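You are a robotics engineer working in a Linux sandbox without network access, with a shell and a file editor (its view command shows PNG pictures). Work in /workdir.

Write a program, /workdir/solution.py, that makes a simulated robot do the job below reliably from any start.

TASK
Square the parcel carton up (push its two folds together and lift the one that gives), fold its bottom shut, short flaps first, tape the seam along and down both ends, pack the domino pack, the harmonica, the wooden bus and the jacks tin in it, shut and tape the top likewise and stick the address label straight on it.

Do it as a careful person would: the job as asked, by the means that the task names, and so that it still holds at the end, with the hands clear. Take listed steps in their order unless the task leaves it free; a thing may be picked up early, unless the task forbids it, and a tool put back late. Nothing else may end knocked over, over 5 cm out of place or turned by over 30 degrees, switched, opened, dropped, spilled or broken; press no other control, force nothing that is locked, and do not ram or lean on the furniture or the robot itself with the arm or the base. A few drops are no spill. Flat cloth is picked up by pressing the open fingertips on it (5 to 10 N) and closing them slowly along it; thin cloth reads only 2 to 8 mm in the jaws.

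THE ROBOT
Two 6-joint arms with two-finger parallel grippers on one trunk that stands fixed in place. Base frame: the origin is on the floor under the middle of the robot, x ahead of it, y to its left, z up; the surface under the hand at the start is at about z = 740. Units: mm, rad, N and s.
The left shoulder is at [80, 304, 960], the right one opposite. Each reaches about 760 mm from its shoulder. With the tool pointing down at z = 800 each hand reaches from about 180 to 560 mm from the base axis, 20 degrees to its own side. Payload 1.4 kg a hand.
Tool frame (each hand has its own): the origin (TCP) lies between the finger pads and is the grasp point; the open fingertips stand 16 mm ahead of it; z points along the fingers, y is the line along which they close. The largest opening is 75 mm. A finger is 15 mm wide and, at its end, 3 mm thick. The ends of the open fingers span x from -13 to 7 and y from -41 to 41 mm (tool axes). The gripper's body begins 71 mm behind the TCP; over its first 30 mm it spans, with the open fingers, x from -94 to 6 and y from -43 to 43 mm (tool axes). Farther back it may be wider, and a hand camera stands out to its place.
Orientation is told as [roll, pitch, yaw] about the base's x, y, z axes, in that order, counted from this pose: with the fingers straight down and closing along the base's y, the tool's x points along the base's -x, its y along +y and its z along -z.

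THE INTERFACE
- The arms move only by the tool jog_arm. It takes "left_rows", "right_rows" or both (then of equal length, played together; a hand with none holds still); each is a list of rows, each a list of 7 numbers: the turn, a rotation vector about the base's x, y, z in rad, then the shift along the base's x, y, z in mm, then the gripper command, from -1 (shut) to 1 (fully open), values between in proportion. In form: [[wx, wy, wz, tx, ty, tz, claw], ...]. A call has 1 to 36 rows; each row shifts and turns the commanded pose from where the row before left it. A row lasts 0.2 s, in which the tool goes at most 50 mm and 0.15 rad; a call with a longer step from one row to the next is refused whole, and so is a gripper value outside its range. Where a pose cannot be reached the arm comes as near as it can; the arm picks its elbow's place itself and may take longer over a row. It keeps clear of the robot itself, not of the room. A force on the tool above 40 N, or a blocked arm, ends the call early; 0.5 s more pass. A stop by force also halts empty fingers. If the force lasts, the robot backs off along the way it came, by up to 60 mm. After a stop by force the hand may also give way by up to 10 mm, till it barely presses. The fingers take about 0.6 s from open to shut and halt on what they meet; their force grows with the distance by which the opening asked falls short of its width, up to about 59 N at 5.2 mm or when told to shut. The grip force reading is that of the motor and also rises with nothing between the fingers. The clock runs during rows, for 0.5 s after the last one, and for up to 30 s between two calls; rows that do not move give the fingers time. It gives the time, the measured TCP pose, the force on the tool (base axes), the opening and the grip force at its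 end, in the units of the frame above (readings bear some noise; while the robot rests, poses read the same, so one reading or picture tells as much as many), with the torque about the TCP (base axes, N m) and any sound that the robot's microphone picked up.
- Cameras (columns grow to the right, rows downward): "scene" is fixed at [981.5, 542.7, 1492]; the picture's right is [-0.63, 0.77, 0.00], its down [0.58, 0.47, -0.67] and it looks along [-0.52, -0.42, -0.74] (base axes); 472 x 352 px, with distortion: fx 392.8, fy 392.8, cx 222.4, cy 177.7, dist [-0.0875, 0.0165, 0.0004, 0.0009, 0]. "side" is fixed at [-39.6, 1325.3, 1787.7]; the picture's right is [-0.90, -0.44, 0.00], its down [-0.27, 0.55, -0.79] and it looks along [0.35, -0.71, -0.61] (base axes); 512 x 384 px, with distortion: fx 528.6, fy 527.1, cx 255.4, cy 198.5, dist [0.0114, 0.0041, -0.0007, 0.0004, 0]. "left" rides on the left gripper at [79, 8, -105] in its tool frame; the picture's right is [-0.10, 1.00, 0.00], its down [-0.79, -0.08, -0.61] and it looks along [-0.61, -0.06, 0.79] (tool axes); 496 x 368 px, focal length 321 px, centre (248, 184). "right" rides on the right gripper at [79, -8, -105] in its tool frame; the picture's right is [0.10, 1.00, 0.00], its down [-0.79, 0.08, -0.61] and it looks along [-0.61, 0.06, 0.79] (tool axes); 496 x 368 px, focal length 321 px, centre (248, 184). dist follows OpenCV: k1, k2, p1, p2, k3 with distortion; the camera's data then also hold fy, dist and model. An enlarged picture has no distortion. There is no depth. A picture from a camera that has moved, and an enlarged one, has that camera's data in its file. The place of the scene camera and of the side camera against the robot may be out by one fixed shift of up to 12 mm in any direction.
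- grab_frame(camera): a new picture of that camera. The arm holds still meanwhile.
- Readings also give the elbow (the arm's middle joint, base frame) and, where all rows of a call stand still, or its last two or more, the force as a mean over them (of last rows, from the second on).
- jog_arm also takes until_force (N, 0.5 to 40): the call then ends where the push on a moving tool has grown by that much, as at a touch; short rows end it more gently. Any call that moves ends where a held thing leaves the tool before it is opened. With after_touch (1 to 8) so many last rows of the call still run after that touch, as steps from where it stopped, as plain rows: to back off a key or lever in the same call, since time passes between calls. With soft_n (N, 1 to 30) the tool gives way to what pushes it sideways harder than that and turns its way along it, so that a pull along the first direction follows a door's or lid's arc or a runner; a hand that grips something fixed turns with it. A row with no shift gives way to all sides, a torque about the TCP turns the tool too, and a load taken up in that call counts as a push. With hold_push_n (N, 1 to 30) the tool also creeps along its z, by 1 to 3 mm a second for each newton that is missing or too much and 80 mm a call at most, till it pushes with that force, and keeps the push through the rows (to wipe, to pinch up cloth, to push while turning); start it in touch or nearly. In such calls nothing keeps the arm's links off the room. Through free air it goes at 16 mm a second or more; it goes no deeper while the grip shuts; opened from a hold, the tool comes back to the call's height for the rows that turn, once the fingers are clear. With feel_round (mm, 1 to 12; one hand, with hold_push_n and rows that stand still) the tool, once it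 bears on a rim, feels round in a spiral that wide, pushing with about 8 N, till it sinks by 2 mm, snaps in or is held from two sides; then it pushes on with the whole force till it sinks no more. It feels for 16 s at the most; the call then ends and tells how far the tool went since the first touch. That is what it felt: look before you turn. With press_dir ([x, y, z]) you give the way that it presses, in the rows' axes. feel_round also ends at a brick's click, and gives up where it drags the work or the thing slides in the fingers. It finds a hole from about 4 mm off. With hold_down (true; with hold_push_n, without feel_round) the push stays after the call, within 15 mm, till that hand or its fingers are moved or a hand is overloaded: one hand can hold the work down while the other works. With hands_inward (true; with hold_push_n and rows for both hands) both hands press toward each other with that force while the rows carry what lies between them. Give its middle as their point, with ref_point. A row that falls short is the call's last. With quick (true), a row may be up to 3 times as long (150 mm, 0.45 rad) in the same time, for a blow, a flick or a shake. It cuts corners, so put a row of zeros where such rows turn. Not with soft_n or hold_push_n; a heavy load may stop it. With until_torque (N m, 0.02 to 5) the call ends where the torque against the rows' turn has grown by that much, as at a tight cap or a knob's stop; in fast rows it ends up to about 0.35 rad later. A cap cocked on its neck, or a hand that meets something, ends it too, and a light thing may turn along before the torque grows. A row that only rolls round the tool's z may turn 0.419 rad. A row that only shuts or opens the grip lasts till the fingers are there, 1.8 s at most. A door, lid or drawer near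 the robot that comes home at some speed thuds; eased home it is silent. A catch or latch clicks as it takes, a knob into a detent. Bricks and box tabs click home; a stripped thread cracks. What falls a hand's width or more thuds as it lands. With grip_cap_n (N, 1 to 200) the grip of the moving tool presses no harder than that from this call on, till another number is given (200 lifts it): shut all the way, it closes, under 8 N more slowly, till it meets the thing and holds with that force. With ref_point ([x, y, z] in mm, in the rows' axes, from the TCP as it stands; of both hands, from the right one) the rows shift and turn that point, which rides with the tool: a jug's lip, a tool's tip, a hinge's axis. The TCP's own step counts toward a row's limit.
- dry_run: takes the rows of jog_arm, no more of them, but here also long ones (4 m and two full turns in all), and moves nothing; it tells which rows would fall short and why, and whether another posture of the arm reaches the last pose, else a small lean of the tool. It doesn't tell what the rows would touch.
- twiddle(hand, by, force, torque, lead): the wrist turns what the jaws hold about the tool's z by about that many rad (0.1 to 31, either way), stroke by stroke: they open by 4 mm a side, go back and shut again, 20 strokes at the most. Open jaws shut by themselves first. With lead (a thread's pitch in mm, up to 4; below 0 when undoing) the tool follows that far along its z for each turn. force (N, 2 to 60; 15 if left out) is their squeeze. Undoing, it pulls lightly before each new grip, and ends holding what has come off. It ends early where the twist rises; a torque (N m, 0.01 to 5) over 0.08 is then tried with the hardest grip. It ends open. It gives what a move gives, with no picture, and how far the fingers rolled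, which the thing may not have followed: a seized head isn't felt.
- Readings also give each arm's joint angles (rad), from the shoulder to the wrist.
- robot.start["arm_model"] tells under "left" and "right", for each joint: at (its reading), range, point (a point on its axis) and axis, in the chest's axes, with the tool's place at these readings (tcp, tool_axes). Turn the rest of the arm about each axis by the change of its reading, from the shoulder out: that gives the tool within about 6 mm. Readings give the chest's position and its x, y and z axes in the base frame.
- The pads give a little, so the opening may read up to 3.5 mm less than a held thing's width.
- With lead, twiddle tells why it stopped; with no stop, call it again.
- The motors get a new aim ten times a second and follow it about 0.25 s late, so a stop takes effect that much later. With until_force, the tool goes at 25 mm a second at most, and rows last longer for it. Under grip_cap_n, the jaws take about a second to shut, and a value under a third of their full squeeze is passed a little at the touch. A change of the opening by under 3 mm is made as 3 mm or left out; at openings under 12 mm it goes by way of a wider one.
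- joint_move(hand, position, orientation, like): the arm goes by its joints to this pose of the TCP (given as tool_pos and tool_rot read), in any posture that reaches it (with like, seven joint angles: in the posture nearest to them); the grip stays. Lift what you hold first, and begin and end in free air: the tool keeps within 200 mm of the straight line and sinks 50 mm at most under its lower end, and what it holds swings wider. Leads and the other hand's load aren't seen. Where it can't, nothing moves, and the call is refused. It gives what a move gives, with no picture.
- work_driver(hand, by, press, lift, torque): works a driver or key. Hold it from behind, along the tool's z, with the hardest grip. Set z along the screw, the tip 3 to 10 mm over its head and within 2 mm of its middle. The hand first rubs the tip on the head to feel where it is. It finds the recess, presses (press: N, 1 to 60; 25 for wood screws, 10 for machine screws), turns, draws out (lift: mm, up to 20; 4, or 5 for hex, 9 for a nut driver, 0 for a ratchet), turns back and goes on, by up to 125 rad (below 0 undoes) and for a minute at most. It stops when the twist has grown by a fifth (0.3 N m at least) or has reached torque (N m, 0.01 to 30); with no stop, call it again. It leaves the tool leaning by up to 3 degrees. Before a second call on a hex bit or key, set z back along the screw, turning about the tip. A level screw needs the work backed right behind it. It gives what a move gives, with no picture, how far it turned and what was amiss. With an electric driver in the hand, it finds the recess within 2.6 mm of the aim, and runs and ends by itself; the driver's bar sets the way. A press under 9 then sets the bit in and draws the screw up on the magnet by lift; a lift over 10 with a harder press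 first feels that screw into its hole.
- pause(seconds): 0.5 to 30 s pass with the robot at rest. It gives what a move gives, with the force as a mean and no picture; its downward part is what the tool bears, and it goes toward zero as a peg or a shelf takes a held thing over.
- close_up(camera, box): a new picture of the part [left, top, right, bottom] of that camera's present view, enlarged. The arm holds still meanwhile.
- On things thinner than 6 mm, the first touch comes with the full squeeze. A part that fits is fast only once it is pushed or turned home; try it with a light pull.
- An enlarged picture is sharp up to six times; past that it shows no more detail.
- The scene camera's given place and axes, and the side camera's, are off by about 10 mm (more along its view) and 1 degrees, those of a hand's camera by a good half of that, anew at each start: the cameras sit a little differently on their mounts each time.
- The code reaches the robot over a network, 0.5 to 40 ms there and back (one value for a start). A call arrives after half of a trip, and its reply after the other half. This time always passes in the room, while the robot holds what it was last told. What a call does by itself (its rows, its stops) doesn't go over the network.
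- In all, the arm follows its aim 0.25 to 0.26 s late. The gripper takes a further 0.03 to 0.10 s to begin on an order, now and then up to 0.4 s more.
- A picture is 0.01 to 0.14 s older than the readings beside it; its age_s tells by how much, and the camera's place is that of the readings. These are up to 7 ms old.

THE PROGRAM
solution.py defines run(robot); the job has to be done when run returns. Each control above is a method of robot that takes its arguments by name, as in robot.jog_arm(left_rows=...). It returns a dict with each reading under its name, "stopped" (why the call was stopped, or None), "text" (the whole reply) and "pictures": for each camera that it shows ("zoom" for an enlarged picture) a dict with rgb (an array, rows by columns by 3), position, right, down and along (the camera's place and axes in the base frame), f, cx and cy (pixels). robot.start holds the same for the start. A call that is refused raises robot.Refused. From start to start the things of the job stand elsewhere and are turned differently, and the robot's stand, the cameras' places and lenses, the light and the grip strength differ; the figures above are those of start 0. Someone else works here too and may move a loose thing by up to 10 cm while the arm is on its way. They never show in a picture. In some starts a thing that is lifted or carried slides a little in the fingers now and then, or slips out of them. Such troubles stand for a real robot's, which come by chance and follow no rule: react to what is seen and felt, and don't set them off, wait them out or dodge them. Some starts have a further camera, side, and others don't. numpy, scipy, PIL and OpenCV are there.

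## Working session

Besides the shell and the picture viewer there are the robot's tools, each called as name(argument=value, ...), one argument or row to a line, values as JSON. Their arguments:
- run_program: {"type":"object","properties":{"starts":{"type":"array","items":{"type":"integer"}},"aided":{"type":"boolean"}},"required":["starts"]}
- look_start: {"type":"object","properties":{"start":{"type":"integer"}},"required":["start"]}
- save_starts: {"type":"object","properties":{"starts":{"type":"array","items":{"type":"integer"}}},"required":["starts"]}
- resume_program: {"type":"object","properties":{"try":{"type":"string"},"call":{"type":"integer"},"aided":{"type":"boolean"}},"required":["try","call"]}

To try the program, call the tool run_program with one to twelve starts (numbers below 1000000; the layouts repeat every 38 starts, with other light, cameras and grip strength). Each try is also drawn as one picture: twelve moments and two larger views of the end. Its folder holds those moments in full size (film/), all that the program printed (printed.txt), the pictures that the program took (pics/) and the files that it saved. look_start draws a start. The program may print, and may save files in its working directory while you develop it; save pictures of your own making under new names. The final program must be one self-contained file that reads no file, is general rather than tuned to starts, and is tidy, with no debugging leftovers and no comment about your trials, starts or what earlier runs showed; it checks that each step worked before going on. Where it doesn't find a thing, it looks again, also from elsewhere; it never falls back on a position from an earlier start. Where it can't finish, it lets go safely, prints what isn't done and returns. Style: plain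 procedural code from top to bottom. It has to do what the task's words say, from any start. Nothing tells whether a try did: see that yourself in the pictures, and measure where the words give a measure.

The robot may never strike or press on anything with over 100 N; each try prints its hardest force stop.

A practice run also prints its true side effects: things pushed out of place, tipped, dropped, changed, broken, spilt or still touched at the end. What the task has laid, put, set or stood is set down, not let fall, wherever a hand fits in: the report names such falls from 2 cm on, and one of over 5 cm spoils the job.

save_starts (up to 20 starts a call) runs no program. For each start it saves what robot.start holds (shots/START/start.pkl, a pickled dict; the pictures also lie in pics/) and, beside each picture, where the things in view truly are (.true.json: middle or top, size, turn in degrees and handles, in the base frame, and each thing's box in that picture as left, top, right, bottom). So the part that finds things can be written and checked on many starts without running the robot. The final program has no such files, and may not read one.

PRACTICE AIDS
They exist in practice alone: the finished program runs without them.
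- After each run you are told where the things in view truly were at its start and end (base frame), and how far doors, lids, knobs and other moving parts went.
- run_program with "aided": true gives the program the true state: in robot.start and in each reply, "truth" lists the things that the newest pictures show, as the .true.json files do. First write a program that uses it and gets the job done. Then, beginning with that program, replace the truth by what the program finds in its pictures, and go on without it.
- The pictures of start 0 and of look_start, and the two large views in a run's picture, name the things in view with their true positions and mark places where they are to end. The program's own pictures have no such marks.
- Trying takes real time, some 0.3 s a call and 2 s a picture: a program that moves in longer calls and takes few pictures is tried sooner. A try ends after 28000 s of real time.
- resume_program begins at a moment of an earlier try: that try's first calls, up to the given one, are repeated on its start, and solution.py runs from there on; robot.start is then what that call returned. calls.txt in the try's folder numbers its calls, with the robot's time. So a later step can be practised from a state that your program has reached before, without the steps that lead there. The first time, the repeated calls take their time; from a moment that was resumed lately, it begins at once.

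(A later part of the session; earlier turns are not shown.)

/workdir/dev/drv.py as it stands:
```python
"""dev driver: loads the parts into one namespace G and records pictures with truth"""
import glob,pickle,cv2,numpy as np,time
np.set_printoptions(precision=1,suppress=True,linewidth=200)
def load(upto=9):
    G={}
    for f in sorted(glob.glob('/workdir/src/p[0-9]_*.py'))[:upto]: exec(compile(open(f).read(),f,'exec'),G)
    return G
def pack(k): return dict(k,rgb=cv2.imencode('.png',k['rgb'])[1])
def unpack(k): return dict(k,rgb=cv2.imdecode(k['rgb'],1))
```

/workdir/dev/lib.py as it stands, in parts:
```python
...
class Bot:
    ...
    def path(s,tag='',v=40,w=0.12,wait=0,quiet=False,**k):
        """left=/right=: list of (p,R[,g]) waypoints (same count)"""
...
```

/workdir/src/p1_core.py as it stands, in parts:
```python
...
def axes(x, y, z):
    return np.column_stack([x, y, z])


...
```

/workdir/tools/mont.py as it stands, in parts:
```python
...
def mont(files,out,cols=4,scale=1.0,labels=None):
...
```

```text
truly, at the start (base frame, mm): parcel carton middle [500.0, -9.0, 751.0], turned -91.0 degrees; domino pack middle [440.0, 317.0, 763.0], turned -3.0 degrees; parcel carton inside top [460.0, -8.0, 827.0], turned -91.0 degrees; harmonica middle [316.0, 110.0, 758.0], turned -104.0 degrees; wooden bus middle [420.0, -513.0, 764.0], turned -133.0 degrees; jacks tin middle [462.0, 240.0, 763.0], turned -103.0 degrees; address label middle [571.0, 225.0, 824.0], turned -91.0 degrees; parcel carton back bottom flap middle [414.0, -157.0, 760.0], turned to 0.0 degrees (shut 90.0, open 0.0); parcel carton front bottom flap middle [416.0, -8.0, 751.0], turned to 0.0 degrees (shut 90.0, open 0.0); parcel carton left bottom flap middle [421.0, 27.0, 757.0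], turned to 0.0 degrees (shut 90.0, open 0.0); parcel carton right bottom flap middle [417.0, -193.0, 753.0], turned to -0.0 degrees (shut 90.0, open 0.0); teal painting shirt middle [481.0, 529.0, 772.0], its own corners (two of the hem, then the upper outer ends) [[396.0, 515.0, 742.0], [473.0, 533.0, 741.0], [529.0, 431.0, 741.0], [424.0, 603.0, 741.0]], the middle of its top edge [571.0, 502.0, 742.0], 20% lying open; parcel carton back wall middle [498.0, -159.0, 760.0], turned to 178.0 degrees (shut 90.0, open 0.0); packing board middle [499.0, -84.0, 744.0], turned -91.0 degrees; parcel carton left wall middle [501.0, 26.0, 757.0], turned to 2.0 degrees (shut 90.0, open 0.0); parcel carton right wall middle [497.0, -194.0, 753.0], turned to 2.0 degrees (shut 90.0, open 0.0)
truly, at the end (base frame, mm): parcel carton middle [500.0, -9.0, 751.0], turned -91.0 degrees; domino pack middle [440.0, 317.0, 763.0], turned -3.0 degrees; parcel carton inside top [460.0, -8.0, 827.0], turned -91.0 degrees; harmonica middle [316.0, 110.0, 758.0], turned -104.0 degrees; wooden bus middle [420.0, -513.0, 764.0], turned -133.0 degrees; jacks tin middle [462.0, 240.0, 763.0], turned -103.0 degrees; address label middle [571.0, 225.0, 824.0], turned -91.0 degrees; parcel carton right bottom flap middle [417.0, -193.0, 753.0], turned to -0.0 degrees (shut 90.0, open 0.0); parcel carton back bottom flap middle [414.0, -157.0, 760.0], turned to 0.0 degrees (shut 90.0, open 0.0); red tape gun middle [478.0, -384.0, 778.0], turned 1.0 degrees; parcel carton right wall middle [497.0, -194.0, 753.0], turned to 2.0 degrees (shut 90.0, open 0.0); parcel carton back wall middle [498.0, -159.0, 760.0], turned to 178.0 degrees (shut 90.0, open 0.0); parcel carton left bottom flap middle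 [421.0, 27.0, 757.0], turned to 0.0 degrees (shut 90.0, open 0.0); packing board middle [499.0, -84.0, 744.0], turned -91.0 degrees; label feeder middle [604.0, 225.0, 786.0], turned -91.0 degrees; parcel carton right top flap middle [577.0, -195.0, 753.0], turned to -0.0 degrees (shut 90.0, open 0.0)
truly, parts that move: parcel carton back bottom flap turns from 90 (shut) to 0 (open) degrees: 0 at the start, 0 to 0 on the way, 0 at the end; parcel carton front bottom flap turns from 90 (shut) to 0 (open) degrees: 0 at the start, 0 to 0 on the way, 0 at the end; parcel carton left bottom flap turns from 90 (shut) to 0 (open) degrees: 0 at the start, 0 to 0 on the way, 0 at the end; parcel carton right bottom flap turns from 90 (shut) to 0 (open) degrees: -0 at the start, -0 to -0 on the way, -0 at the end; parcel carton back wall turns from 90 (shut) to 0 (open) degrees: 178 at the start, 178 to 178 on the way, 178 at the end; parcel carton left wall turns from 90 (shut) to 0 (open) degrees: 2 at the start, 2 to 2 on the way, 2 at the end; parcel carton right wall turns from 90 (shut) to 0 (open) degrees: 2 at the start, 2 to 2 on the way, 2 at the end; parcel carton back top flap turns from 90 (shut) to 0 (open) degrees: 0 at the start, 0 to 0 on the way, 0 at the end
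67.8 51.34566283226013

start 14: the program ran to its end; ended at 71 s after 34 calls; force stops 0; side effects: none; picture: runs/084_start14/film.png
truly, at the start (base frame, mm): parcel carton middle [353.0, 120.0, 751.0], turned -91.0 degrees; domino pack middle [242.0, 479.0, 763.0], turned -151.0 degrees; parcel carton inside top [313.0, 121.0, 827.0], turned -91.0 degrees; harmonica middle [219.0, 308.0, 759.0], turned -77.0 degrees; wooden bus middle [288.0, -402.0, 764.0], turned 35.0 degrees; jacks tin middle [335.0, 373.0, 763.0], turned -4.0 degrees; address label middle [426.0, 354.0, 824.0], turned -91.0 degrees; parcel carton back bottom flap middle [266.0, -28.0, 760.0], turned to 0.0 degrees (shut 90.0, open 0.0); parcel carton back wall middle [349.0, -30.0, 760.0], turned to 178.0 degrees (shut 90.0, open 0.0); packing board middle [351.0, 45.0, 744.0], turned -91.0 degrees; parcel carton front bottom flap middle [269.0, 122.0, 751.0], turned to 0.0 degrees (shut 90.0, open 0.0); parcel carton left bottom flap middle [274.0, 157.0, 757.0], turned to 0.0 degrees (shut 90.0, open 0.0); parcel carton left wall middle [354.0, 155.0, 757.0], turned to 2.0 degrees (shut 90.0, open 0.0); parcel carton back top flap middle [433.0, -32.0, 760.0], turned to 0.0 degrees (shut 90.0, open 0.0); label feeder middle [459.0, 353.0, 786.0], turned -91.0 degrees; parcel carton front top flap middle [437.0, 118.0, 751.0], turned to 0.0 degrees (shut 90.0, open 0.0)
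truly, at the end (base frame, mm): parcel carton middle [353.0, 120.0, 751.0], turned -91.0 degrees; domino pack middle [242.0, 479.0, 763.0], turned -151.0 degrees; parcel carton inside top [313.0, 121.0, 827.0], turned -91.0 degrees; harmonica middle [219.0, 308.0, 759.0], turned -77.0 degrees; wooden bus middle [288.0, -402.0, 764.0], turned 35.0 degrees; jacks tin middle [335.0, 373.0, 763.0], turned -4.0 degrees; address label middle [426.0, 354.0, 824.0], turned -91.0 degrees; red tape gun middle [328.0, -255.0, 778.0], turned 1.0 degrees; parcel carton left bottom flap middle [274.0, 157.0, 757.0], turned to 0.0 degrees (shut 90.0, open 0.0); parcel carton left wall middle [354.0, 155.0, 757.0], turned to 2.0 degrees (shut 90.0, open 0.0); label feeder middle [459.0, 353.0, 786.0], turned -91.0 degrees; parcel carton front bottom flap middle [269.0, 122.0, 751.0], turned to 0.0 degrees (shut 90.0, open 0.0); parcel carton left top flap middle [434.0, 153.0, 757.0], turned to 0.0 degrees (shut 90.0, open 0.0); parcel carton front top flap middle [437.0, 118.0, 751.0], turned to 0.0 degrees (shut 90.0, open 0.0); parcel carton back wall middle [349.0, -30.0, 760.0], turned to 178.0 degrees (shut 90.0, open 0.0); parcel carton back bottom flap middle [266.0, -28.0, 760.0], turned to 0.0 degrees (shut 90.0, open 0.0)
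truly, parts that move: parcel carton back bottom flap turns from 90 (shut) to 0 (open) degrees: 0 at the start, 0 to 0 on the way, 0 at the end; parcel carton back wall turns from 90 (shut) to 0 (open) degrees: 178 at the start, 178 to 178 on the way, 178 at the end; parcel carton front bottom flap turns from 90 (shut) to 0 (open) degrees: 0 at the start, 0 to 0 on the way, 0 at the end; parcel carton left bottom flap turns from 90 (shut) to 0 (open) degrees: 0 at the start, 0 to 0 on the way, 0 at the end; parcel carton left wall turns from 90 (shut) to 0 (open) degrees: 2 at the start, 2 to 2 on the way, 2 at the end; parcel carton back top flap turns from 90 (shut) to 0 (open) degrees: 0 at the start, 0 to 0 on the way, 0 at the end; parcel carton front top flap turns from 90 (shut) to 0 (open) degrees: 0 at the start, 0 to 0 on the way, 0 at the end; parcel carton left top flap turns from 90 (shut) to 0 (open) degrees: 0 at the start, 0 to 0 on the way, 0 at the end
70.7 53.151567697525024

start 15: the program ran to its end; ended at 70 s after 34 calls; force stops 0; side effects: none; picture: runs/084_start15/film.png
truly, at the start (base frame, mm): parcel carton middle [483.0, 155.0, 751.0], turned -66.0 degrees; domino pack middle [438.0, 461.0, 763.0], turned 108.0 degrees; parcel carton inside top [447.0, 139.0, 827.0], turned -66.0 degrees; harmonica middle [349.0, 332.0, 759.0], turned -121.0 degrees; wooden bus middle [449.0, -356.0, 764.0], turned 40.0 degrees; jacks tin middle [468.0, 368.0, 763.0], turned -104.0 degrees; address label middle [576.0, 389.0, 824.0], turned -90.0 degrees; parcel carton front bottom flap middle [407.0, 121.0, 751.0], turned to 0.0 degrees (shut 90.0, open 0.0); parcel carton left bottom flap middle [396.0, 154.0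, 757.0], turned to 0.0 degrees (shut 90.0, open 0.0); parcel carton back bottom flap middle [468.0, -16.0, 760.0], turned to 0.0 degrees (shut 90.0, open 0.0); parcel carton right bottom flap middle [486.0, -47.0, 753.0], turned to -0.0 degrees (shut 90.0, open 0.0); packing board middle [508.0, 79.0, 744.0], turned -90.0 degrees; parcel carton left wall middle [469.0, 187.0, 757.0], turned to 2.0 degrees (shut 90.0, open 0.0); parcel carton back wall middle [545.0, 18.0, 760.0], turned to 178.0 degrees (shut 90.0, open 0.0); label feeder middle [609.0, 389.0, 786.0], turned -90.0 degrees; parcel carton left top flap middle [542.0, 220.0, 757.0], turned to 0.0 degrees (shut 90.0, open 0.0)
truly, at the end (base frame, mm): parcel carton middle [483.0, 155.0, 751.0], turned -66.0 degrees; domino pack middle [438.0, 461.0, 763.0], turned 108.0 degrees; parcel carton inside top [447.0, 139.0, 827.0], turned -66.0 degrees; harmonica middle [349.0, 332.0, 759.0], turned -121.0 degrees; wooden bus middle [449.0, -356.0, 764.0], turned 40.0 degrees; jacks tin middle [468.0, 368.0, 763.0], turned -104.0 degrees; address label middle [576.0, 389.0, 824.0], turned -90.0 degrees; parcel carton left bottom flap middle [396.0, 154.0, 757.0], turned to 0.0 degrees (shut 90.0, open 0.0); parcel carton left wall middle [469.0, 187.0, 757.0], turned to 2.0 degrees (shut 90.0, open 0.0); parcel carton front bottom flap middle [407.0, 121.0, 751.0], turned to 0.0 degrees (shut 90.0, open 0.0); red tape gun middle [491.0, -222.0, 778.0], turned 2.0 degrees; parcel carton left top flap middle [542.0, 220.0, 757.0], turned to 0.0 degrees (shut 90.0, open 0.0); parcel carton front top flap middle [560.0, 189.0, 751.0], turned to 0.0 degrees (shut 90.0, open 0.0); packing board middle [508.0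, 79.0, 744.0], turned -90.0 degrees; parcel carton right bottom flap middle [486.0, -47.0, 753.0], turned to -0.0 degrees (shut 90.0, open 0.0); parcel carton back bottom flap middle [468.0, -16.0, 760.0], turned to 0.0 degrees (shut 90.0, open 0.0)
truly, parts that move: parcel carton front bottom flap turns from 90 (shut) to 0 (open) degrees: 0 at the start, 0 to 0 on the way, 0 at the end; parcel carton left bottom flap turns from 90 (shut) to 0 (open) degrees: 0 at the start, 0 to 0 on the way, 0 at the end; parcel carton back bottom flap turns from 90 (shut) to 0 (open) degrees: 0 at the start, 0 to 0 on the way, 0 at the end; parcel carton right bottom flap turns from 90 (shut) to 0 (open) degrees: -0 at the start, -0 to -0 on the way, -0 at the end; parcel carton left wall turns from 90 (shut) to 0 (open) degrees: 2 at the start, 2 to 2 on the way, 2 at the end; parcel carton back wall turns from 90 (shut) to 0 (open) degrees: 178 at the start, 178 to 178 on the way, 178 at the end; parcel carton left top flap turns from 90 (shut) to 0 (open) degrees: 0 at the start, 0 to 0 on the way, 0 at the end; parcel carton front top flap turns from 90 (shut) to 0 (open) degrees: 0 at the start, 0 to 0 on the way, 0 at the end
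70.0 53.929296255111694

start 19: the program ran to its end; ended at 67 s after 33 calls; force stops 0; side effects: none; picture: runs/084_start19/film.png
truly, at the start (base frame, mm): parcel carton middle [455.0, -36.0, 751.0], turned -89.0 degrees; domino pack middle [306.0, 295.0, 763.0], turned 168.0 degrees; parcel carton inside top [415.0, -37.0, 827.0], turned -89.0 degrees; harmonica middle [289.0, 109.0, 759.0], turned -99.0 degrees; wooden bus middle [576.0, -547.0, 764.0], turned 64.0 degrees; jacks tin middle [412.0, 168.0, 763.0], turned -79.0 degrees; address label middle [520.0, 199.0, 824.0], turned -89.0 degrees; parcel carton back bottom flap middle [373.0, -187.0, 760.0], turned to 0.0 degrees (shut 90.0, open 0.0); parcel carton front bottom flap middle [371.0, -38.0, 751.0], turned to 0.0 degrees (shut 90.0, open 0.0); parcel carton left bottom flap middle [374.0, -2.0, 757.0], turned to 0.0 degrees (shut 90.0, open 0.0); packing board middle [456.0, -111.0, 744.0], turned -89.0 degrees; parcel carton back wall middle [457.0, -186.0, 760.0], turned to 178.0 degrees (shut 90.0, open 0.0); parcel carton left wall middle [454.0, -1.0, 757.0], turned to 2.0 degrees (shut 90.0, open 0.0); parcel carton back top flap middle [540.0, -185.0, 760.0], turned to 0.0 degrees (shut 90.0, open 0.0); parcel carton front top flap middle [539.0, -35.0, 751.0], turned to 0.0 degrees (shut 90.0, open 0.0); parcel carton left top flap middle [534.0, 0.0, 757.0], turned to 0.0 degrees (shut 90.0, open 0.0)
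truly, at the end (base frame, mm): parcel carton middle [455.0, -36.0, 751.0], turned -89.0 degrees; domino pack middle [306.0, 295.0, 763.0], turned 168.0 degrees; parcel carton inside top [415.0, -37.0, 827.0], turned -89.0 degrees; harmonica middle [289.0, 109.0, 759.0], turned -99.0 degrees; wooden bus middle [576.0, -547.0, 764.0], turned 64.0 degrees; jacks tin middle [412.0, 168.0, 763.0], turned -79.0 degrees; address label middle [520.0, 199.0, 824.0], turned -89.0 degrees; parcel carton back bottom flap middle [373.0, -187.0, 760.0], turned to 0.0 degrees (shut 90.0, open 0.0); parcel carton back wall middle [457.0, -186.0, 760.0], turned to 178.0 degrees (shut 90.0, open 0.0); red tape gun middle [443.0, -413.0, 778.0], turned 3.0 degrees; label feeder middle [553.0, 200.0, 786.0], turned -89.0 degrees; packing board middle [456.0, -111.0, 744.0], turned -89.0 degrees; teal painting shirt middle [431.0, 479.0, 772.0], its own corners (two of the hem, then the upper outer ends) [[346.0, 465.0, 742.0], [423.0, 483.0, 741.0], [479.0, 381.0, 741.0], [374.0, 553.0, 741.0]], the middle of its top edge [521.0, 452.0, 742.0], 20% lying open; parcel carton front bottom flap middle [371.0, -38.0, 751.0], turned to 0.0 degrees (shut 90.0, open 0.0); parcel carton back top flap middle [540.0, -185.0, 760.0], turned to 0.0 degrees (shut 90.0, open 0.0); parcel carton left bottom flap middle [374.0, -2.0, 757.0], turned to 0.0 degrees (shut 90.0, open 0.0)
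truly, parts that move: parcel carton back bottom flap turns from 90 (shut) to 0 (open) degrees: 0 at the start, 0 to 0 on the way, 0 at the end; parcel carton front bottom flap turns from 90 (shut) to 0 (open) degrees: 0 at the start, 0 to 0 on the way, 0 at the end; parcel carton left bottom flap turns from 90 (shut) to 0 (open) degrees: 0 at the start, 0 to 0 on the way, 0 at the end; parcel carton back wall turns from 90 (shut) to 0 (open) degrees: 178 at the start, 178 to 178 on the way, 178 at the end; parcel carton left wall turns from 90 (shut) to 0 (open) degrees: 2 at the start, 2 to 2 on the way, 2 at the end; parcel carton back top flap turns from 90 (shut) to 0 (open) degrees: 0 at the start, 0 to 0 on the way, 0 at the end; parcel carton front top flap turns from 90 (shut) to 0 (open) degrees: 0 at the start, 0 to 0 on the way, 0 at the end; parcel carton left top flap turns from 90 (shut) to 0 (open) degrees: 0 at the start, 0 to 0 on the way, 0 at the end
66.9 48.708274841308594

start 24: the program ran to its end; ended at 69 s after 33 calls; force stops 0; side effects: none; picture: runs/084_start24/film.png
truly, at the start (base frame, mm): parcel carton middle [427.0, -9.0, 751.0], turned -77.0 degrees; domino pack middle [298.0, 303.0, 763.0], turned -80.0 degrees; parcel carton inside top [389.0, -18.0, 827.0], turned -77.0 degrees; harmonica middle [337.0, 169.0, 759.0], turned 116.0 degrees; wooden bus middle [582.0, -494.0, 764.0], turned -82.0 degrees; jacks tin middle [494.0, 372.0, 763.0], turned 34.0 degrees; address label middle [523.0, 240.0, 824.0], turned -90.0 degrees; parcel carton left bottom flap middle [341.0, 7.0, 757.0], turned to 0.0 degrees (shut 90.0, open 0.0); parcel carton front bottom flap middle [345.0, -28.0, 751.0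], turned to 0.0 degrees (shut 90.0, open 0.0); parcel carton back bottom flap middle [380.0, -174.0, 760.0], turned to 0.0 degrees (shut 90.0, open 0.0); parcel carton left wall middle [419.0, 25.0, 757.0], turned to 2.0 degrees (shut 90.0, open 0.0); packing board middle [455.0, -70.0, 744.0], turned -90.0 degrees; teal painting shirt middle [431.0, 529.0, 772.0], its own corners (two of the hem, then the upper outer ends) [[346.0, 515.0, 742.0], [423.0, 533.0, 741.0], [479.0, 431.0, 741.0], [374.0, 603.0, 741.0]], the middle of its top edge [521.0, 502.0, 742.0], 20% lying open; parcel carton back wall middle [461.0, -155.0, 760.0], turned to 178.0 degrees (shut 90.0, open 0.0); parcel carton left top flap middle [497.0, 43.0, 757.0], turned to 0.0 degrees (shut 90.0, open 0.0); parcel carton front top flap middle [509.0, 10.0, 751.0], turned to 0.0 degrees (shut 90.0, open 0.0)
truly, at the end (base frame, mm): parcel carton middle [427.0, -9.0, 751.0], turned -77.0 degrees; domino pack middle [298.0, 303.0, 763.0], turned -80.0 degrees; parcel carton inside top [389.0, -18.0, 827.0], turned -77.0 degrees; harmonica middle [337.0, 169.0, 759.0], turned 116.0 degrees; wooden bus middle [582.0, -494.0, 764.0], turned -82.0 degrees; jacks tin middle [494.0, 372.0, 763.0], turned 34.0 degrees; address label middle [523.0, 240.0, 824.0], turned -90.0 degrees; parcel carton back bottom flap middle [380.0, -174.0, 760.0], turned to 0.0 degrees (shut 90.0, open 0.0); red tape gun middle [439.0, -371.0, 778.0], turned 2.0 degrees; parcel carton back wall middle [461.0, -155.0, 760.0], turned to 178.0 degrees (shut 90.0, open 0.0); label feeder middle [556.0, 240.0, 786.0], turned -90.0 degrees; parcel carton front bottom flap middle [345.0, -28.0, 751.0], turned to 0.0 degrees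 (shut 90.0, open 0.0); parcel carton left bottom flap middle [341.0, 7.0, 757.0], turned to 0.0 degrees (shut 90.0, open 0.0); packing board middle [455.0, -70.0, 744.0], turned -90.0 degrees; parcel carton left wall middle [419.0, 25.0, 757.0], turned to 2.0 degrees (shut 90.0, open 0.0); parcel carton right top flap middle [547.0, -171.0, 753.0], turned to -0.0 degrees (shut 90.0, open 0.0)
truly, parts that move: parcel carton left bottom flap turns from 90 (shut) to 0 (open) degrees: 0 at the start, 0 to 0 on the way, 0 at the end; parcel carton front bottom flap turns from 90 (shut) to 0 (open) degrees: 0 at the start, 0 to 0 on the way, 0 at the end; parcel carton back bottom flap turns from 90 (shut) to 0 (open) degrees: 0 at the start, 0 to 0 on the way, 0 at the end; parcel carton left wall turns from 90 (shut) to 0 (open) degrees: 2 at the start, 2 to 2 on the way, 2 at the end; parcel carton back wall turns from 90 (shut) to 0 (open) degrees: 178 at the start, 178 to 178 on the way, 178 at the end; parcel carton left top flap turns from 90 (shut) to 0 (open) degrees: 0 at the start, 0 to 0 on the way, 0 at the end; parcel carton front top flap turns from 90 (shut) to 0 (open) degrees: 0 at the start, 0 to 0 on the way, 0 at the end; parcel carton back top flap turns from 90 (shut) to 0 (open) degrees: 0 at the start, 0 to 0 on the way, 0 at the end
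68.8 51.54782748222351

start 33: the program ran to its end; ended at 68 s after 33 calls; force stops 0; side effects: none; picture: runs/084_start33/film.png
truly, at the start (base frame, mm): parcel carton middle [512.0, 85.0, 751.0], turned -92.0 degrees; domino pack middle [406.0, 405.0, 763.0], turned -179.0 degrees; parcel carton inside top [473.0, 87.0, 827.0], turned -92.0 degrees; harmonica middle [397.0, 311.0, 759.0], turned 91.0 degrees; wooden bus middle [484.0, -413.0, 764.0], turned -119.0 degrees; jacks tin middle [501.0, 321.0, 763.0], turned 19.0 degrees; address label middle [612.0, 332.0, 824.0], turned -91.0 degrees; parcel carton back bottom flap middle [424.0, -62.0, 760.0], turned to 0.0 degrees (shut 90.0, open 0.0); parcel carton right bottom flap middle [427.0, -97.0, 753.0], turned to -0.0 degrees (shut 90.0, open 0.0); parcel carton front bottom flap middle [429.0, 88.0, 751.0], turned to 0.0 degrees (shut 90.0, open 0.0); parcel carton left bottom flap middle [434.0, 123.0, 757.0], turned to 0.0 degrees (shut 90.0, open 0.0); parcel carton back wall middle [508.0, -65.0, 760.0], turned to 178.0 degrees (shut 90.0, open 0.0); parcel carton left wall middle [513.0, 120.0, 757.0], turned to 2.0 degrees (shut 90.0, open 0.0); packing board middle [541.0, 23.0, 744.0], turned -91.0 degrees; parcel carton back top flap middle [591.0, -67.0, 760.0], turned to 0.0 degrees (shut 90.0, open 0.0); label feeder middle [645.0, 332.0, 786.0], turned -91.0 degrees
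truly, at the end (base frame, mm): parcel carton middle [512.0, 85.0, 751.0], turned -92.0 degrees; domino pack middle [406.0, 405.0, 763.0], turned -179.0 degrees; parcel carton inside top [473.0, 87.0, 827.0], turned -92.0 degrees; harmonica middle [397.0, 311.0, 759.0], turned 91.0 degrees; wooden bus middle [484.0, -413.0, 764.0], turned -119.0 degrees; jacks tin middle [501.0, 321.0, 763.0], turned 19.0 degrees; address label middle [612.0, 332.0, 824.0], turned -91.0 degrees; parcel carton left bottom flap middle [434.0, 123.0, 757.0], turned to 0.0 degrees (shut 90.0, open 0.0); parcel carton right bottom flap middle [427.0, -97.0, 753.0], turned to -0.0 degrees (shut 90.0, open 0.0); red tape gun middle [521.0, -278.0, 778.0], turned 1.0 degrees; parcel carton front bottom flap middle [429.0, 88.0, 751.0], turned to 0.0 degrees (shut 90.0, open 0.0); parcel carton back bottom flap middle [424.0, -62.0, 760.0], turned to 0.0 degrees (shut 90.0, open 0.0); parcel carton left wall middle [513.0, 120.0, 757.0], turned to 2.0 degrees (shut 90.0, open 0.0); parcel carton right wall middle [506.0, -100.0, 753.0], turned to 2.0 degrees (shut 90.0, open 0.0); parcel carton back wall middle [508.0, -65.0, 760.0], turned to 178.0 degrees (shut 90.0, open 0.0); parcel carton left top flap middle [593.0, 118.0, 757.0], turned to 0.0 degrees (shut 90.0, open 0.0)
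truly, parts that move: parcel carton back bottom flap turns from 90 (shut) to 0 (open) degrees: 0 at the start, 0 to 0 on the way, 0 at the end; parcel carton right bottom flap turns from 90 (shut) to 0 (open) degrees: -0 at the start, -0 to -0 on the way, -0 at the end; parcel carton front bottom flap turns from 90 (shut) to 0 (open) degrees: 0 at the start, 0 to 0 on the way, 0 at the end; parcel carton left bottom flap turns from 90 (shut) to 0 (open) degrees: 0 at the start, 0 to 0 on the way, 0 at the end; parcel carton back wall turns from 90 (shut) to 0 (open) degrees: 178 at the start, 178 to 178 on the way, 178 at the end; parcel carton left wall turns from 90 (shut) to 0 (open) degrees: 2 at the start, 2 to 2 on the way, 2 at the end; parcel carton back top flap turns from 90 (shut) to 0 (open) degrees: 0 at the start, 0 to 0 on the way, 0 at the end; parcel carton left top flap turns from 90 (shut) to 0 (open) degrees: 0 at the start, 0 to 0 on the way, 0 at the end
67.7 49.46653985977173

start 35: the program ran to its end; ended at 68 s after 33 calls; force stops 0; side effects: none; picture: runs/084_start35/film.png
truly, at the start (base frame, mm): parcel carton middle [362.0, -23.0, 751.0], turned -75.0 degrees; domino pack middle [301.0, 336.0, 763.0], turned 87.0 degrees; parcel carton inside top [324.0, -34.0, 827.0], turned -75.0 degrees; harmonica middle [379.0, 138.0, 759.0], turned -174.0 degrees; wooden bus middle [547.0, -515.0, 764.0], turned 158.0 degrees; jacks tin middle [361.0, 234.0, 763.0], turned -179.0 degrees; address label middle [461.0, 232.0, 824.0], turned -88.0 degrees; parcel carton back bottom flap middle [321.0, -190.0, 760.0], turned to 0.0 degrees (shut 90.0, open 0.0); parcel carton back wall middle [401.0, -168.0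, 760.0], turned to 178.0 degrees (shut 90.0, open 0.0); parcel carton front bottom flap middle [281.0, -45.0, 751.0], turned to 0.0 degrees (shut 90.0, open 0.0); teal painting shirt middle [381.0, 529.0, 772.0], its own corners (two of the hem, then the upper outer ends) [[296.0, 515.0, 742.0], [373.0, 533.0, 741.0], [429.0, 431.0, 741.0], [324.0, 603.0, 741.0]], the middle of its top edge [471.0, 502.0, 742.0], 20% lying open; parcel carton left bottom flap middle [275.0, -11.0, 757.0], turned to 0.0 degrees (shut 90.0, open 0.0); packing board middle [403.0, -80.0, 744.0], turned -88.0 degrees; parcel carton left wall middle [352.0, 11.0, 757.0], turned to 2.0 degrees (shut 90.0, open 0.0); parcel carton back top flap middle [482.0, -146.0, 760.0], turned to 0.0 degrees (shut 90.0, open 0.0); parcel carton front top flap middle [443.0, -1.0, 751.0], turned to 0.0 degrees (shut 90.0, open 0.0)
truly, at the end (base frame, mm): parcel carton middle [362.0, -23.0, 751.0], turned -75.0 degrees; domino pack middle [301.0, 336.0, 763.0], turned 87.0 degrees; parcel carton inside top [324.0, -34.0, 827.0], turned -75.0 degrees; harmonica middle [379.0, 138.0, 759.0], turned -174.0 degrees; wooden bus middle [547.0, -515.0, 764.0], turned 158.0 degrees; jacks tin middle [361.0, 234.0, 763.0], turned -179.0 degrees; address label middle [461.0, 232.0, 824.0], turned -88.0 degrees; parcel carton back bottom flap middle [321.0, -190.0, 760.0], turned to 0.0 degrees (shut 90.0, open 0.0); red tape gun middle [397.0, -381.0, 778.0], turned 4.0 degrees; parcel carton back wall middle [401.0, -168.0, 760.0], turned to 178.0 degrees (shut 90.0, open 0.0); label feeder middle [494.0, 233.0, 786.0], turned -88.0 degrees; parcel carton back top flap middle [482.0, -146.0, 760.0], turned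 to 0.0 degrees (shut 90.0, open 0.0); packing board middle [403.0, -80.0, 744.0], turned -88.0 degrees; parcel carton front bottom flap middle [281.0, -45.0, 751.0], turned to 0.0 degrees (shut 90.0, open 0.0); parcel carton left wall middle [352.0, 11.0, 757.0], turned to 2.0 degrees (shut 90.0, open 0.0); parcel carton left bottom flap middle [275.0, -11.0, 757.0], turned to 0.0 degrees (shut 90.0, open 0.0)
truly, parts that move: parcel carton back bottom flap turns from 90 (shut) to 0 (open) degrees: 0 at the start, 0 to 0 on the way, 0 at the end; parcel carton back wall turns from 90 (shut) to 0 (open) degrees: 178 at the start, 178 to 178 on the way, 178 at the end; parcel carton front bottom flap turns from 90 (shut) to 0 (open) degrees: 0 at the start, 0 to 0 on the way, 0 at the end; parcel carton left bottom flap turns from 90 (shut) to 0 (open) degrees: 0 at the start, 0 to 0 on the way, 0 at the end; parcel carton left wall turns from 90 (shut) to 0 (open) degrees: 2 at the start, 2 to 2 on the way, 2 at the end; parcel carton back top flap turns from 90 (shut) to 0 (open) degrees: 0 at the start, 0 to 0 on the way, 0 at the end; parcel carton front top flap turns from 90 (shut) to 0 (open) degrees: 0 at the start, 0 to 0 on the way, 0 at the end; parcel carton left top flap turns from 90 (shut) to 0 (open) degrees: 0 at the start, 0 to 0 on the way, 0 at the end
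68.1 48.80518627166748

start 36: the program ran to its end; ended at 67 s after 33 calls; force stops 0; side effects: none; picture: runs/084_start36/film.png
truly, at the start (base frame, mm): parcel carton middle [419.0, 1.0, 751.0], turned -91.0 degrees; domino pack middle [262.0, 305.0, 763.0], turned 51.0 degrees; parcel carton inside top [379.0, 2.0, 827.0], turned -91.0 degrees; harmonica middle [231.0, 165.0, 755.0], turned 89.0 degrees; wooden bus middle [508.0, -491.0, 764.0], turned 152.0 degrees; jacks tin middle [407.0, 235.0, 763.0], turned -29.0 degrees; address label middle [491.0, 235.0, 824.0], turned -91.0 degrees; parcel carton back bottom flap middle [332.0, -147.0, 760.0], turned to 0.0 degrees (shut 90.0, open 0.0); parcel carton front bottom flap middle [335.0, 3.0, 751.0], turned to 0.0 degrees (shut 90.0, open 0.0); parcel carton left bottom flap middle [340.0, 38.0, 757.0], turned to 0.0 degrees (shut 90.0, open 0.0); packing board middle [418.0, -73.0, 744.0], turned -91.0 degrees; parcel carton back wall middle [416.0, -148.0, 760.0], turned to 178.0 degrees (shut 90.0, open 0.0); parcel carton left wall middle [420.0, 37.0, 757.0], turned to 2.0 degrees (shut 90.0, open 0.0); parcel carton back top flap middle [500.0, -150.0, 760.0], turned to 0.0 degrees (shut 90.0, open 0.0); parcel carton front top flap middle [503.0, 0.0, 751.0], turned to 0.0 degrees (shut 90.0, open 0.0); parcel carton left top flap middle [500.0, 35.0, 757.0], turned to 0.0 degrees (shut 90.0, open 0.0)
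truly, at the end (base frame, mm): parcel carton middle [419.0, 1.0, 751.0], turned -91.0 degrees; domino pack middle [262.0, 305.0, 763.0], turned 51.0 degrees; parcel carton inside top [379.0, 2.0, 827.0], turned -91.0 degrees; harmonica middle [231.0, 165.0, 755.0], turned 89.0 degrees; wooden bus middle [508.0, -491.0, 764.0], turned 152.0 degrees; jacks tin middle [407.0, 235.0, 763.0], turned -29.0 degrees; address label middle [491.0, 235.0, 824.0], turned -91.0 degrees; parcel carton back bottom flap middle [332.0, -147.0, 760.0], turned to 0.0 degrees (shut 90.0, open 0.0); red tape gun middle [395.0, -374.0, 778.0], turned 1.0 degrees; parcel carton back wall middle [416.0, -148.0, 760.0], turned to 178.0 degrees (shut 90.0, open 0.0); label feeder middle [524.0, 235.0, 786.0], turned -91.0 degrees; parcel carton back top flap middle [500.0, -150.0, 760.0], turned to 0.0 degrees (shut 90.0, open 0.0); parcel carton left bottom flap middle [340.0, 38.0, 757.0], turned to 0.0 degrees (shut 90.0, open 0.0); packing board middle [418.0, -73.0, 744.0], turned -91.0 degrees; parcel carton left wall middle [420.0, 37.0, 757.0], turned to 2.0 degrees (shut 90.0, open 0.0); teal painting shirt middle [381.0, 529.0, 772.0], its own corners (two of the hem, then the upper outer ends) [[296.0, 515.0, 742.0], [373.0, 533.0, 741.0], [429.0, 431.0, 741.0], [324.0, 603.0, 741.0]], the middle of its top edge [471.0, 502.0, 742.0], 20% lying open
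truly, parts that move: parcel carton back bottom flap turns from 90 (shut) to 0 (open) degrees: 0 at the start, 0 to 0 on the way, 0 at the end; parcel carton front bottom flap turns from 90 (shut) to 0 (open) degrees: 0 at the start, 0 to 0 on the way, 0 at the end; parcel carton left bottom flap turns from 90 (shut) to 0 (open) degrees: 0 at the start, 0 to 0 on the way, 0 at the end; parcel carton back wall turns from 90 (shut) to 0 (open) degrees: 178 at the start, 178 to 178 on the way, 178 at the end; parcel carton left wall turns from 90 (shut) to 0 (open) degrees: 2 at the start, 2 to 2 on the way, 2 at the end; parcel carton back top flap turns from 90 (shut) to 0 (open) degrees: 0 at the start, 0 to 0 on the way, 0 at the end; parcel carton front top flap turns from 90 (shut) to 0 (open) degrees: 0 at the start, 0 to 0 on the way, 0 at the end; parcel carton left top flap turns from 90 (shut) to 0 (open) degrees: 0 at the start, 0 to 0 on the way, 0 at the end
67.3 49.91324186325073

start 37: the program ran to its end; ended at 68 s after 33 calls; force stops 0; side effects: none; picture: runs/084_start37/film.png
truly, at the start (base frame, mm): parcel carton middle [404.0, 59.0, 751.0], turned -71.0 degrees; domino pack middle [266.0, 431.0, 763.0], turned -9.0 degrees; parcel carton inside top [366.0, 47.0, 827.0], turned -71.0 degrees; harmonica middle [256.0, 222.0, 759.0], turned 4.0 degrees; wooden bus middle [472.0, -446.0, 764.0], turned 100.0 degrees; jacks tin middle [413.0, 425.0, 763.0], turned -98.0 degrees; address label middle [474.0, 301.0, 824.0], turned -91.0 degrees; red tape gun middle [382.0, -309.0, 778.0], turned 1.0 degrees; label feeder middle [507.0, 301.0, 786.0], turned -91.0 degrees; parcel carton left wall middle [393.0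, 92.0, 757.0], turned to 2.0 degrees (shut 90.0, open 0.0); parcel carton left top flap middle [469.0, 118.0, 757.0], turned to 0.0 degrees (shut 90.0, open 0.0); parcel carton left bottom flap middle [317.0, 67.0, 757.0], turned to 0.0 degrees (shut 90.0, open 0.0); parcel carton front top flap middle [483.0, 86.0, 751.0], turned to 0.0 degrees (shut 90.0, open 0.0); parcel carton front bottom flap middle [324.0, 33.0, 751.0], turned to 0.0 degrees (shut 90.0, open 0.0); parcel carton right bottom flap middle [387.0, -142.0, 753.0], turned to -0.0 degrees (shut 90.0, open 0.0); teal painting shirt middle [381.0, 579.0, 772.0], its own corners (two of the hem, then the upper outer ends) [[296.0, 565.0, 742.0], [373.0, 583.0, 741.0], [429.0, 481.0, 741.0], [324.0, 653.0, 741.0]], the middle of its top edge [471.0, 552.0, 742.0], 20% lying open
truly, at the end (base frame, mm): parcel carton middle [404.0, 59.0, 751.0], turned -71.0 degrees; domino pack middle [266.0, 431.0, 763.0], turned -9.0 degrees; parcel carton inside top [366.0, 47.0, 827.0], turned -71.0 degrees; harmonica middle [256.0, 222.0, 759.0], turned 4.0 degrees; wooden bus middle [472.0, -446.0, 764.0], turned 100.0 degrees; jacks tin middle [413.0, 425.0, 763.0], turned -98.0 degrees; address label middle [474.0, 301.0, 824.0], turned -91.0 degrees; red tape gun middle [382.0, -309.0, 778.0], turned 1.0 degrees; parcel carton right bottom flap middle [387.0, -142.0, 753.0], turned to -0.0 degrees (shut 90.0, open 0.0); parcel carton back bottom flap middle [372.0, -110.0, 760.0], turned to 0.0 degrees (shut 90.0, open 0.0); label feeder middle [507.0, 301.0, 786.0], turned -91.0 degrees; parcel carton left wall middle [393.0, 92.0, 757.0], turned to 2.0 degrees (shut 90.0, open 0.0); parcel carton left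 bottom flap middle [317.0, 67.0, 757.0], turned to 0.0 degrees (shut 90.0, open 0.0); parcel carton left top flap middle [469.0, 118.0, 757.0], turned to 0.0 degrees (shut 90.0, open 0.0); parcel carton right wall middle [463.0, -116.0, 753.0], turned to 2.0 degrees (shut 90.0, open 0.0); parcel carton back wall middle [452.0, -83.0, 760.0], turned to 178.0 degrees (shut 90.0, open 0.0)
truly, parts that move: parcel carton left wall turns from 90 (shut) to 0 (open) degrees: 2 at the start, 2 to 2 on the way, 2 at the end; parcel carton left top flap turns from 90 (shut) to 0 (open) degrees: 0 at the start, 0 to 0 on the way, 0 at the end; parcel carton left bottom flap turns from 90 (shut) to 0 (open) degrees: 0 at the start, 0 to 0 on the way, 0 at the end; parcel carton front top flap turns from 90 (shut) to 0 (open) degrees: 0 at the start, 0 to 0 on the way, 0 at the end; parcel carton front bottom flap turns from 90 (shut) to 0 (open) degrees: 0 at the start, 0 to 0 on the way, 0 at the end; parcel carton right bottom flap turns from 90 (shut) to 0 (open) degrees: -0 at the start, -0 to -0 on the way, -0 at the end; parcel carton back bottom flap turns from 90 (shut) to 0 (open) degrees: 0 at the start, 0 to 0 on the way, 0 at the end; parcel carton right wall turns from 90 (shut) to 0 (open) degrees: 2 at the start, 2 to 2 on the way, 2 at the end
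67.8 50.83076214790344
```

```bash
cd /workdir
cat > /tmp/t.py <<'E'
import sys;sys.path.insert(0,'/workdir/dev');sys.path.insert(0,'/workdir/tools')
from drv import *;from mont import mont
G=load(1);globals().update(G);I=[]
for f in sorted(glob.glob('/workdir/runs/084_*/survey.pkl'))[:9]:
    V=pickle.load(open(f,'rb'))
    for h in HANDS:
        W=[v for v in V if v[0]==h];ims=np.array([unpack(v[1])['rgb'] for v in W]).max(3)
        m=np.percentile(ims,60,axis=0).astype('u1');k=W[0][1];p,R=W[0][2]
        for s in(-1,1):
            d=(p+R@vec(6,39*s,16)-k['position'])@axes(k['right'],k['down'],k['along']);u,v=(321.4*d[:2]/d[2]+[248,184]).round().astype(int)
            c=cv2.cvtColor(m[v-22:v+40,u-27:u+28],cv2.COLOR_GRAY2BGR);c[22,27]=(0,0,255);I.append(c)
mont(I,'/workdir/v/a.png',12,1.5,['']*len(I))
E
python /tmp/t.py
```

```text
(no output)
```

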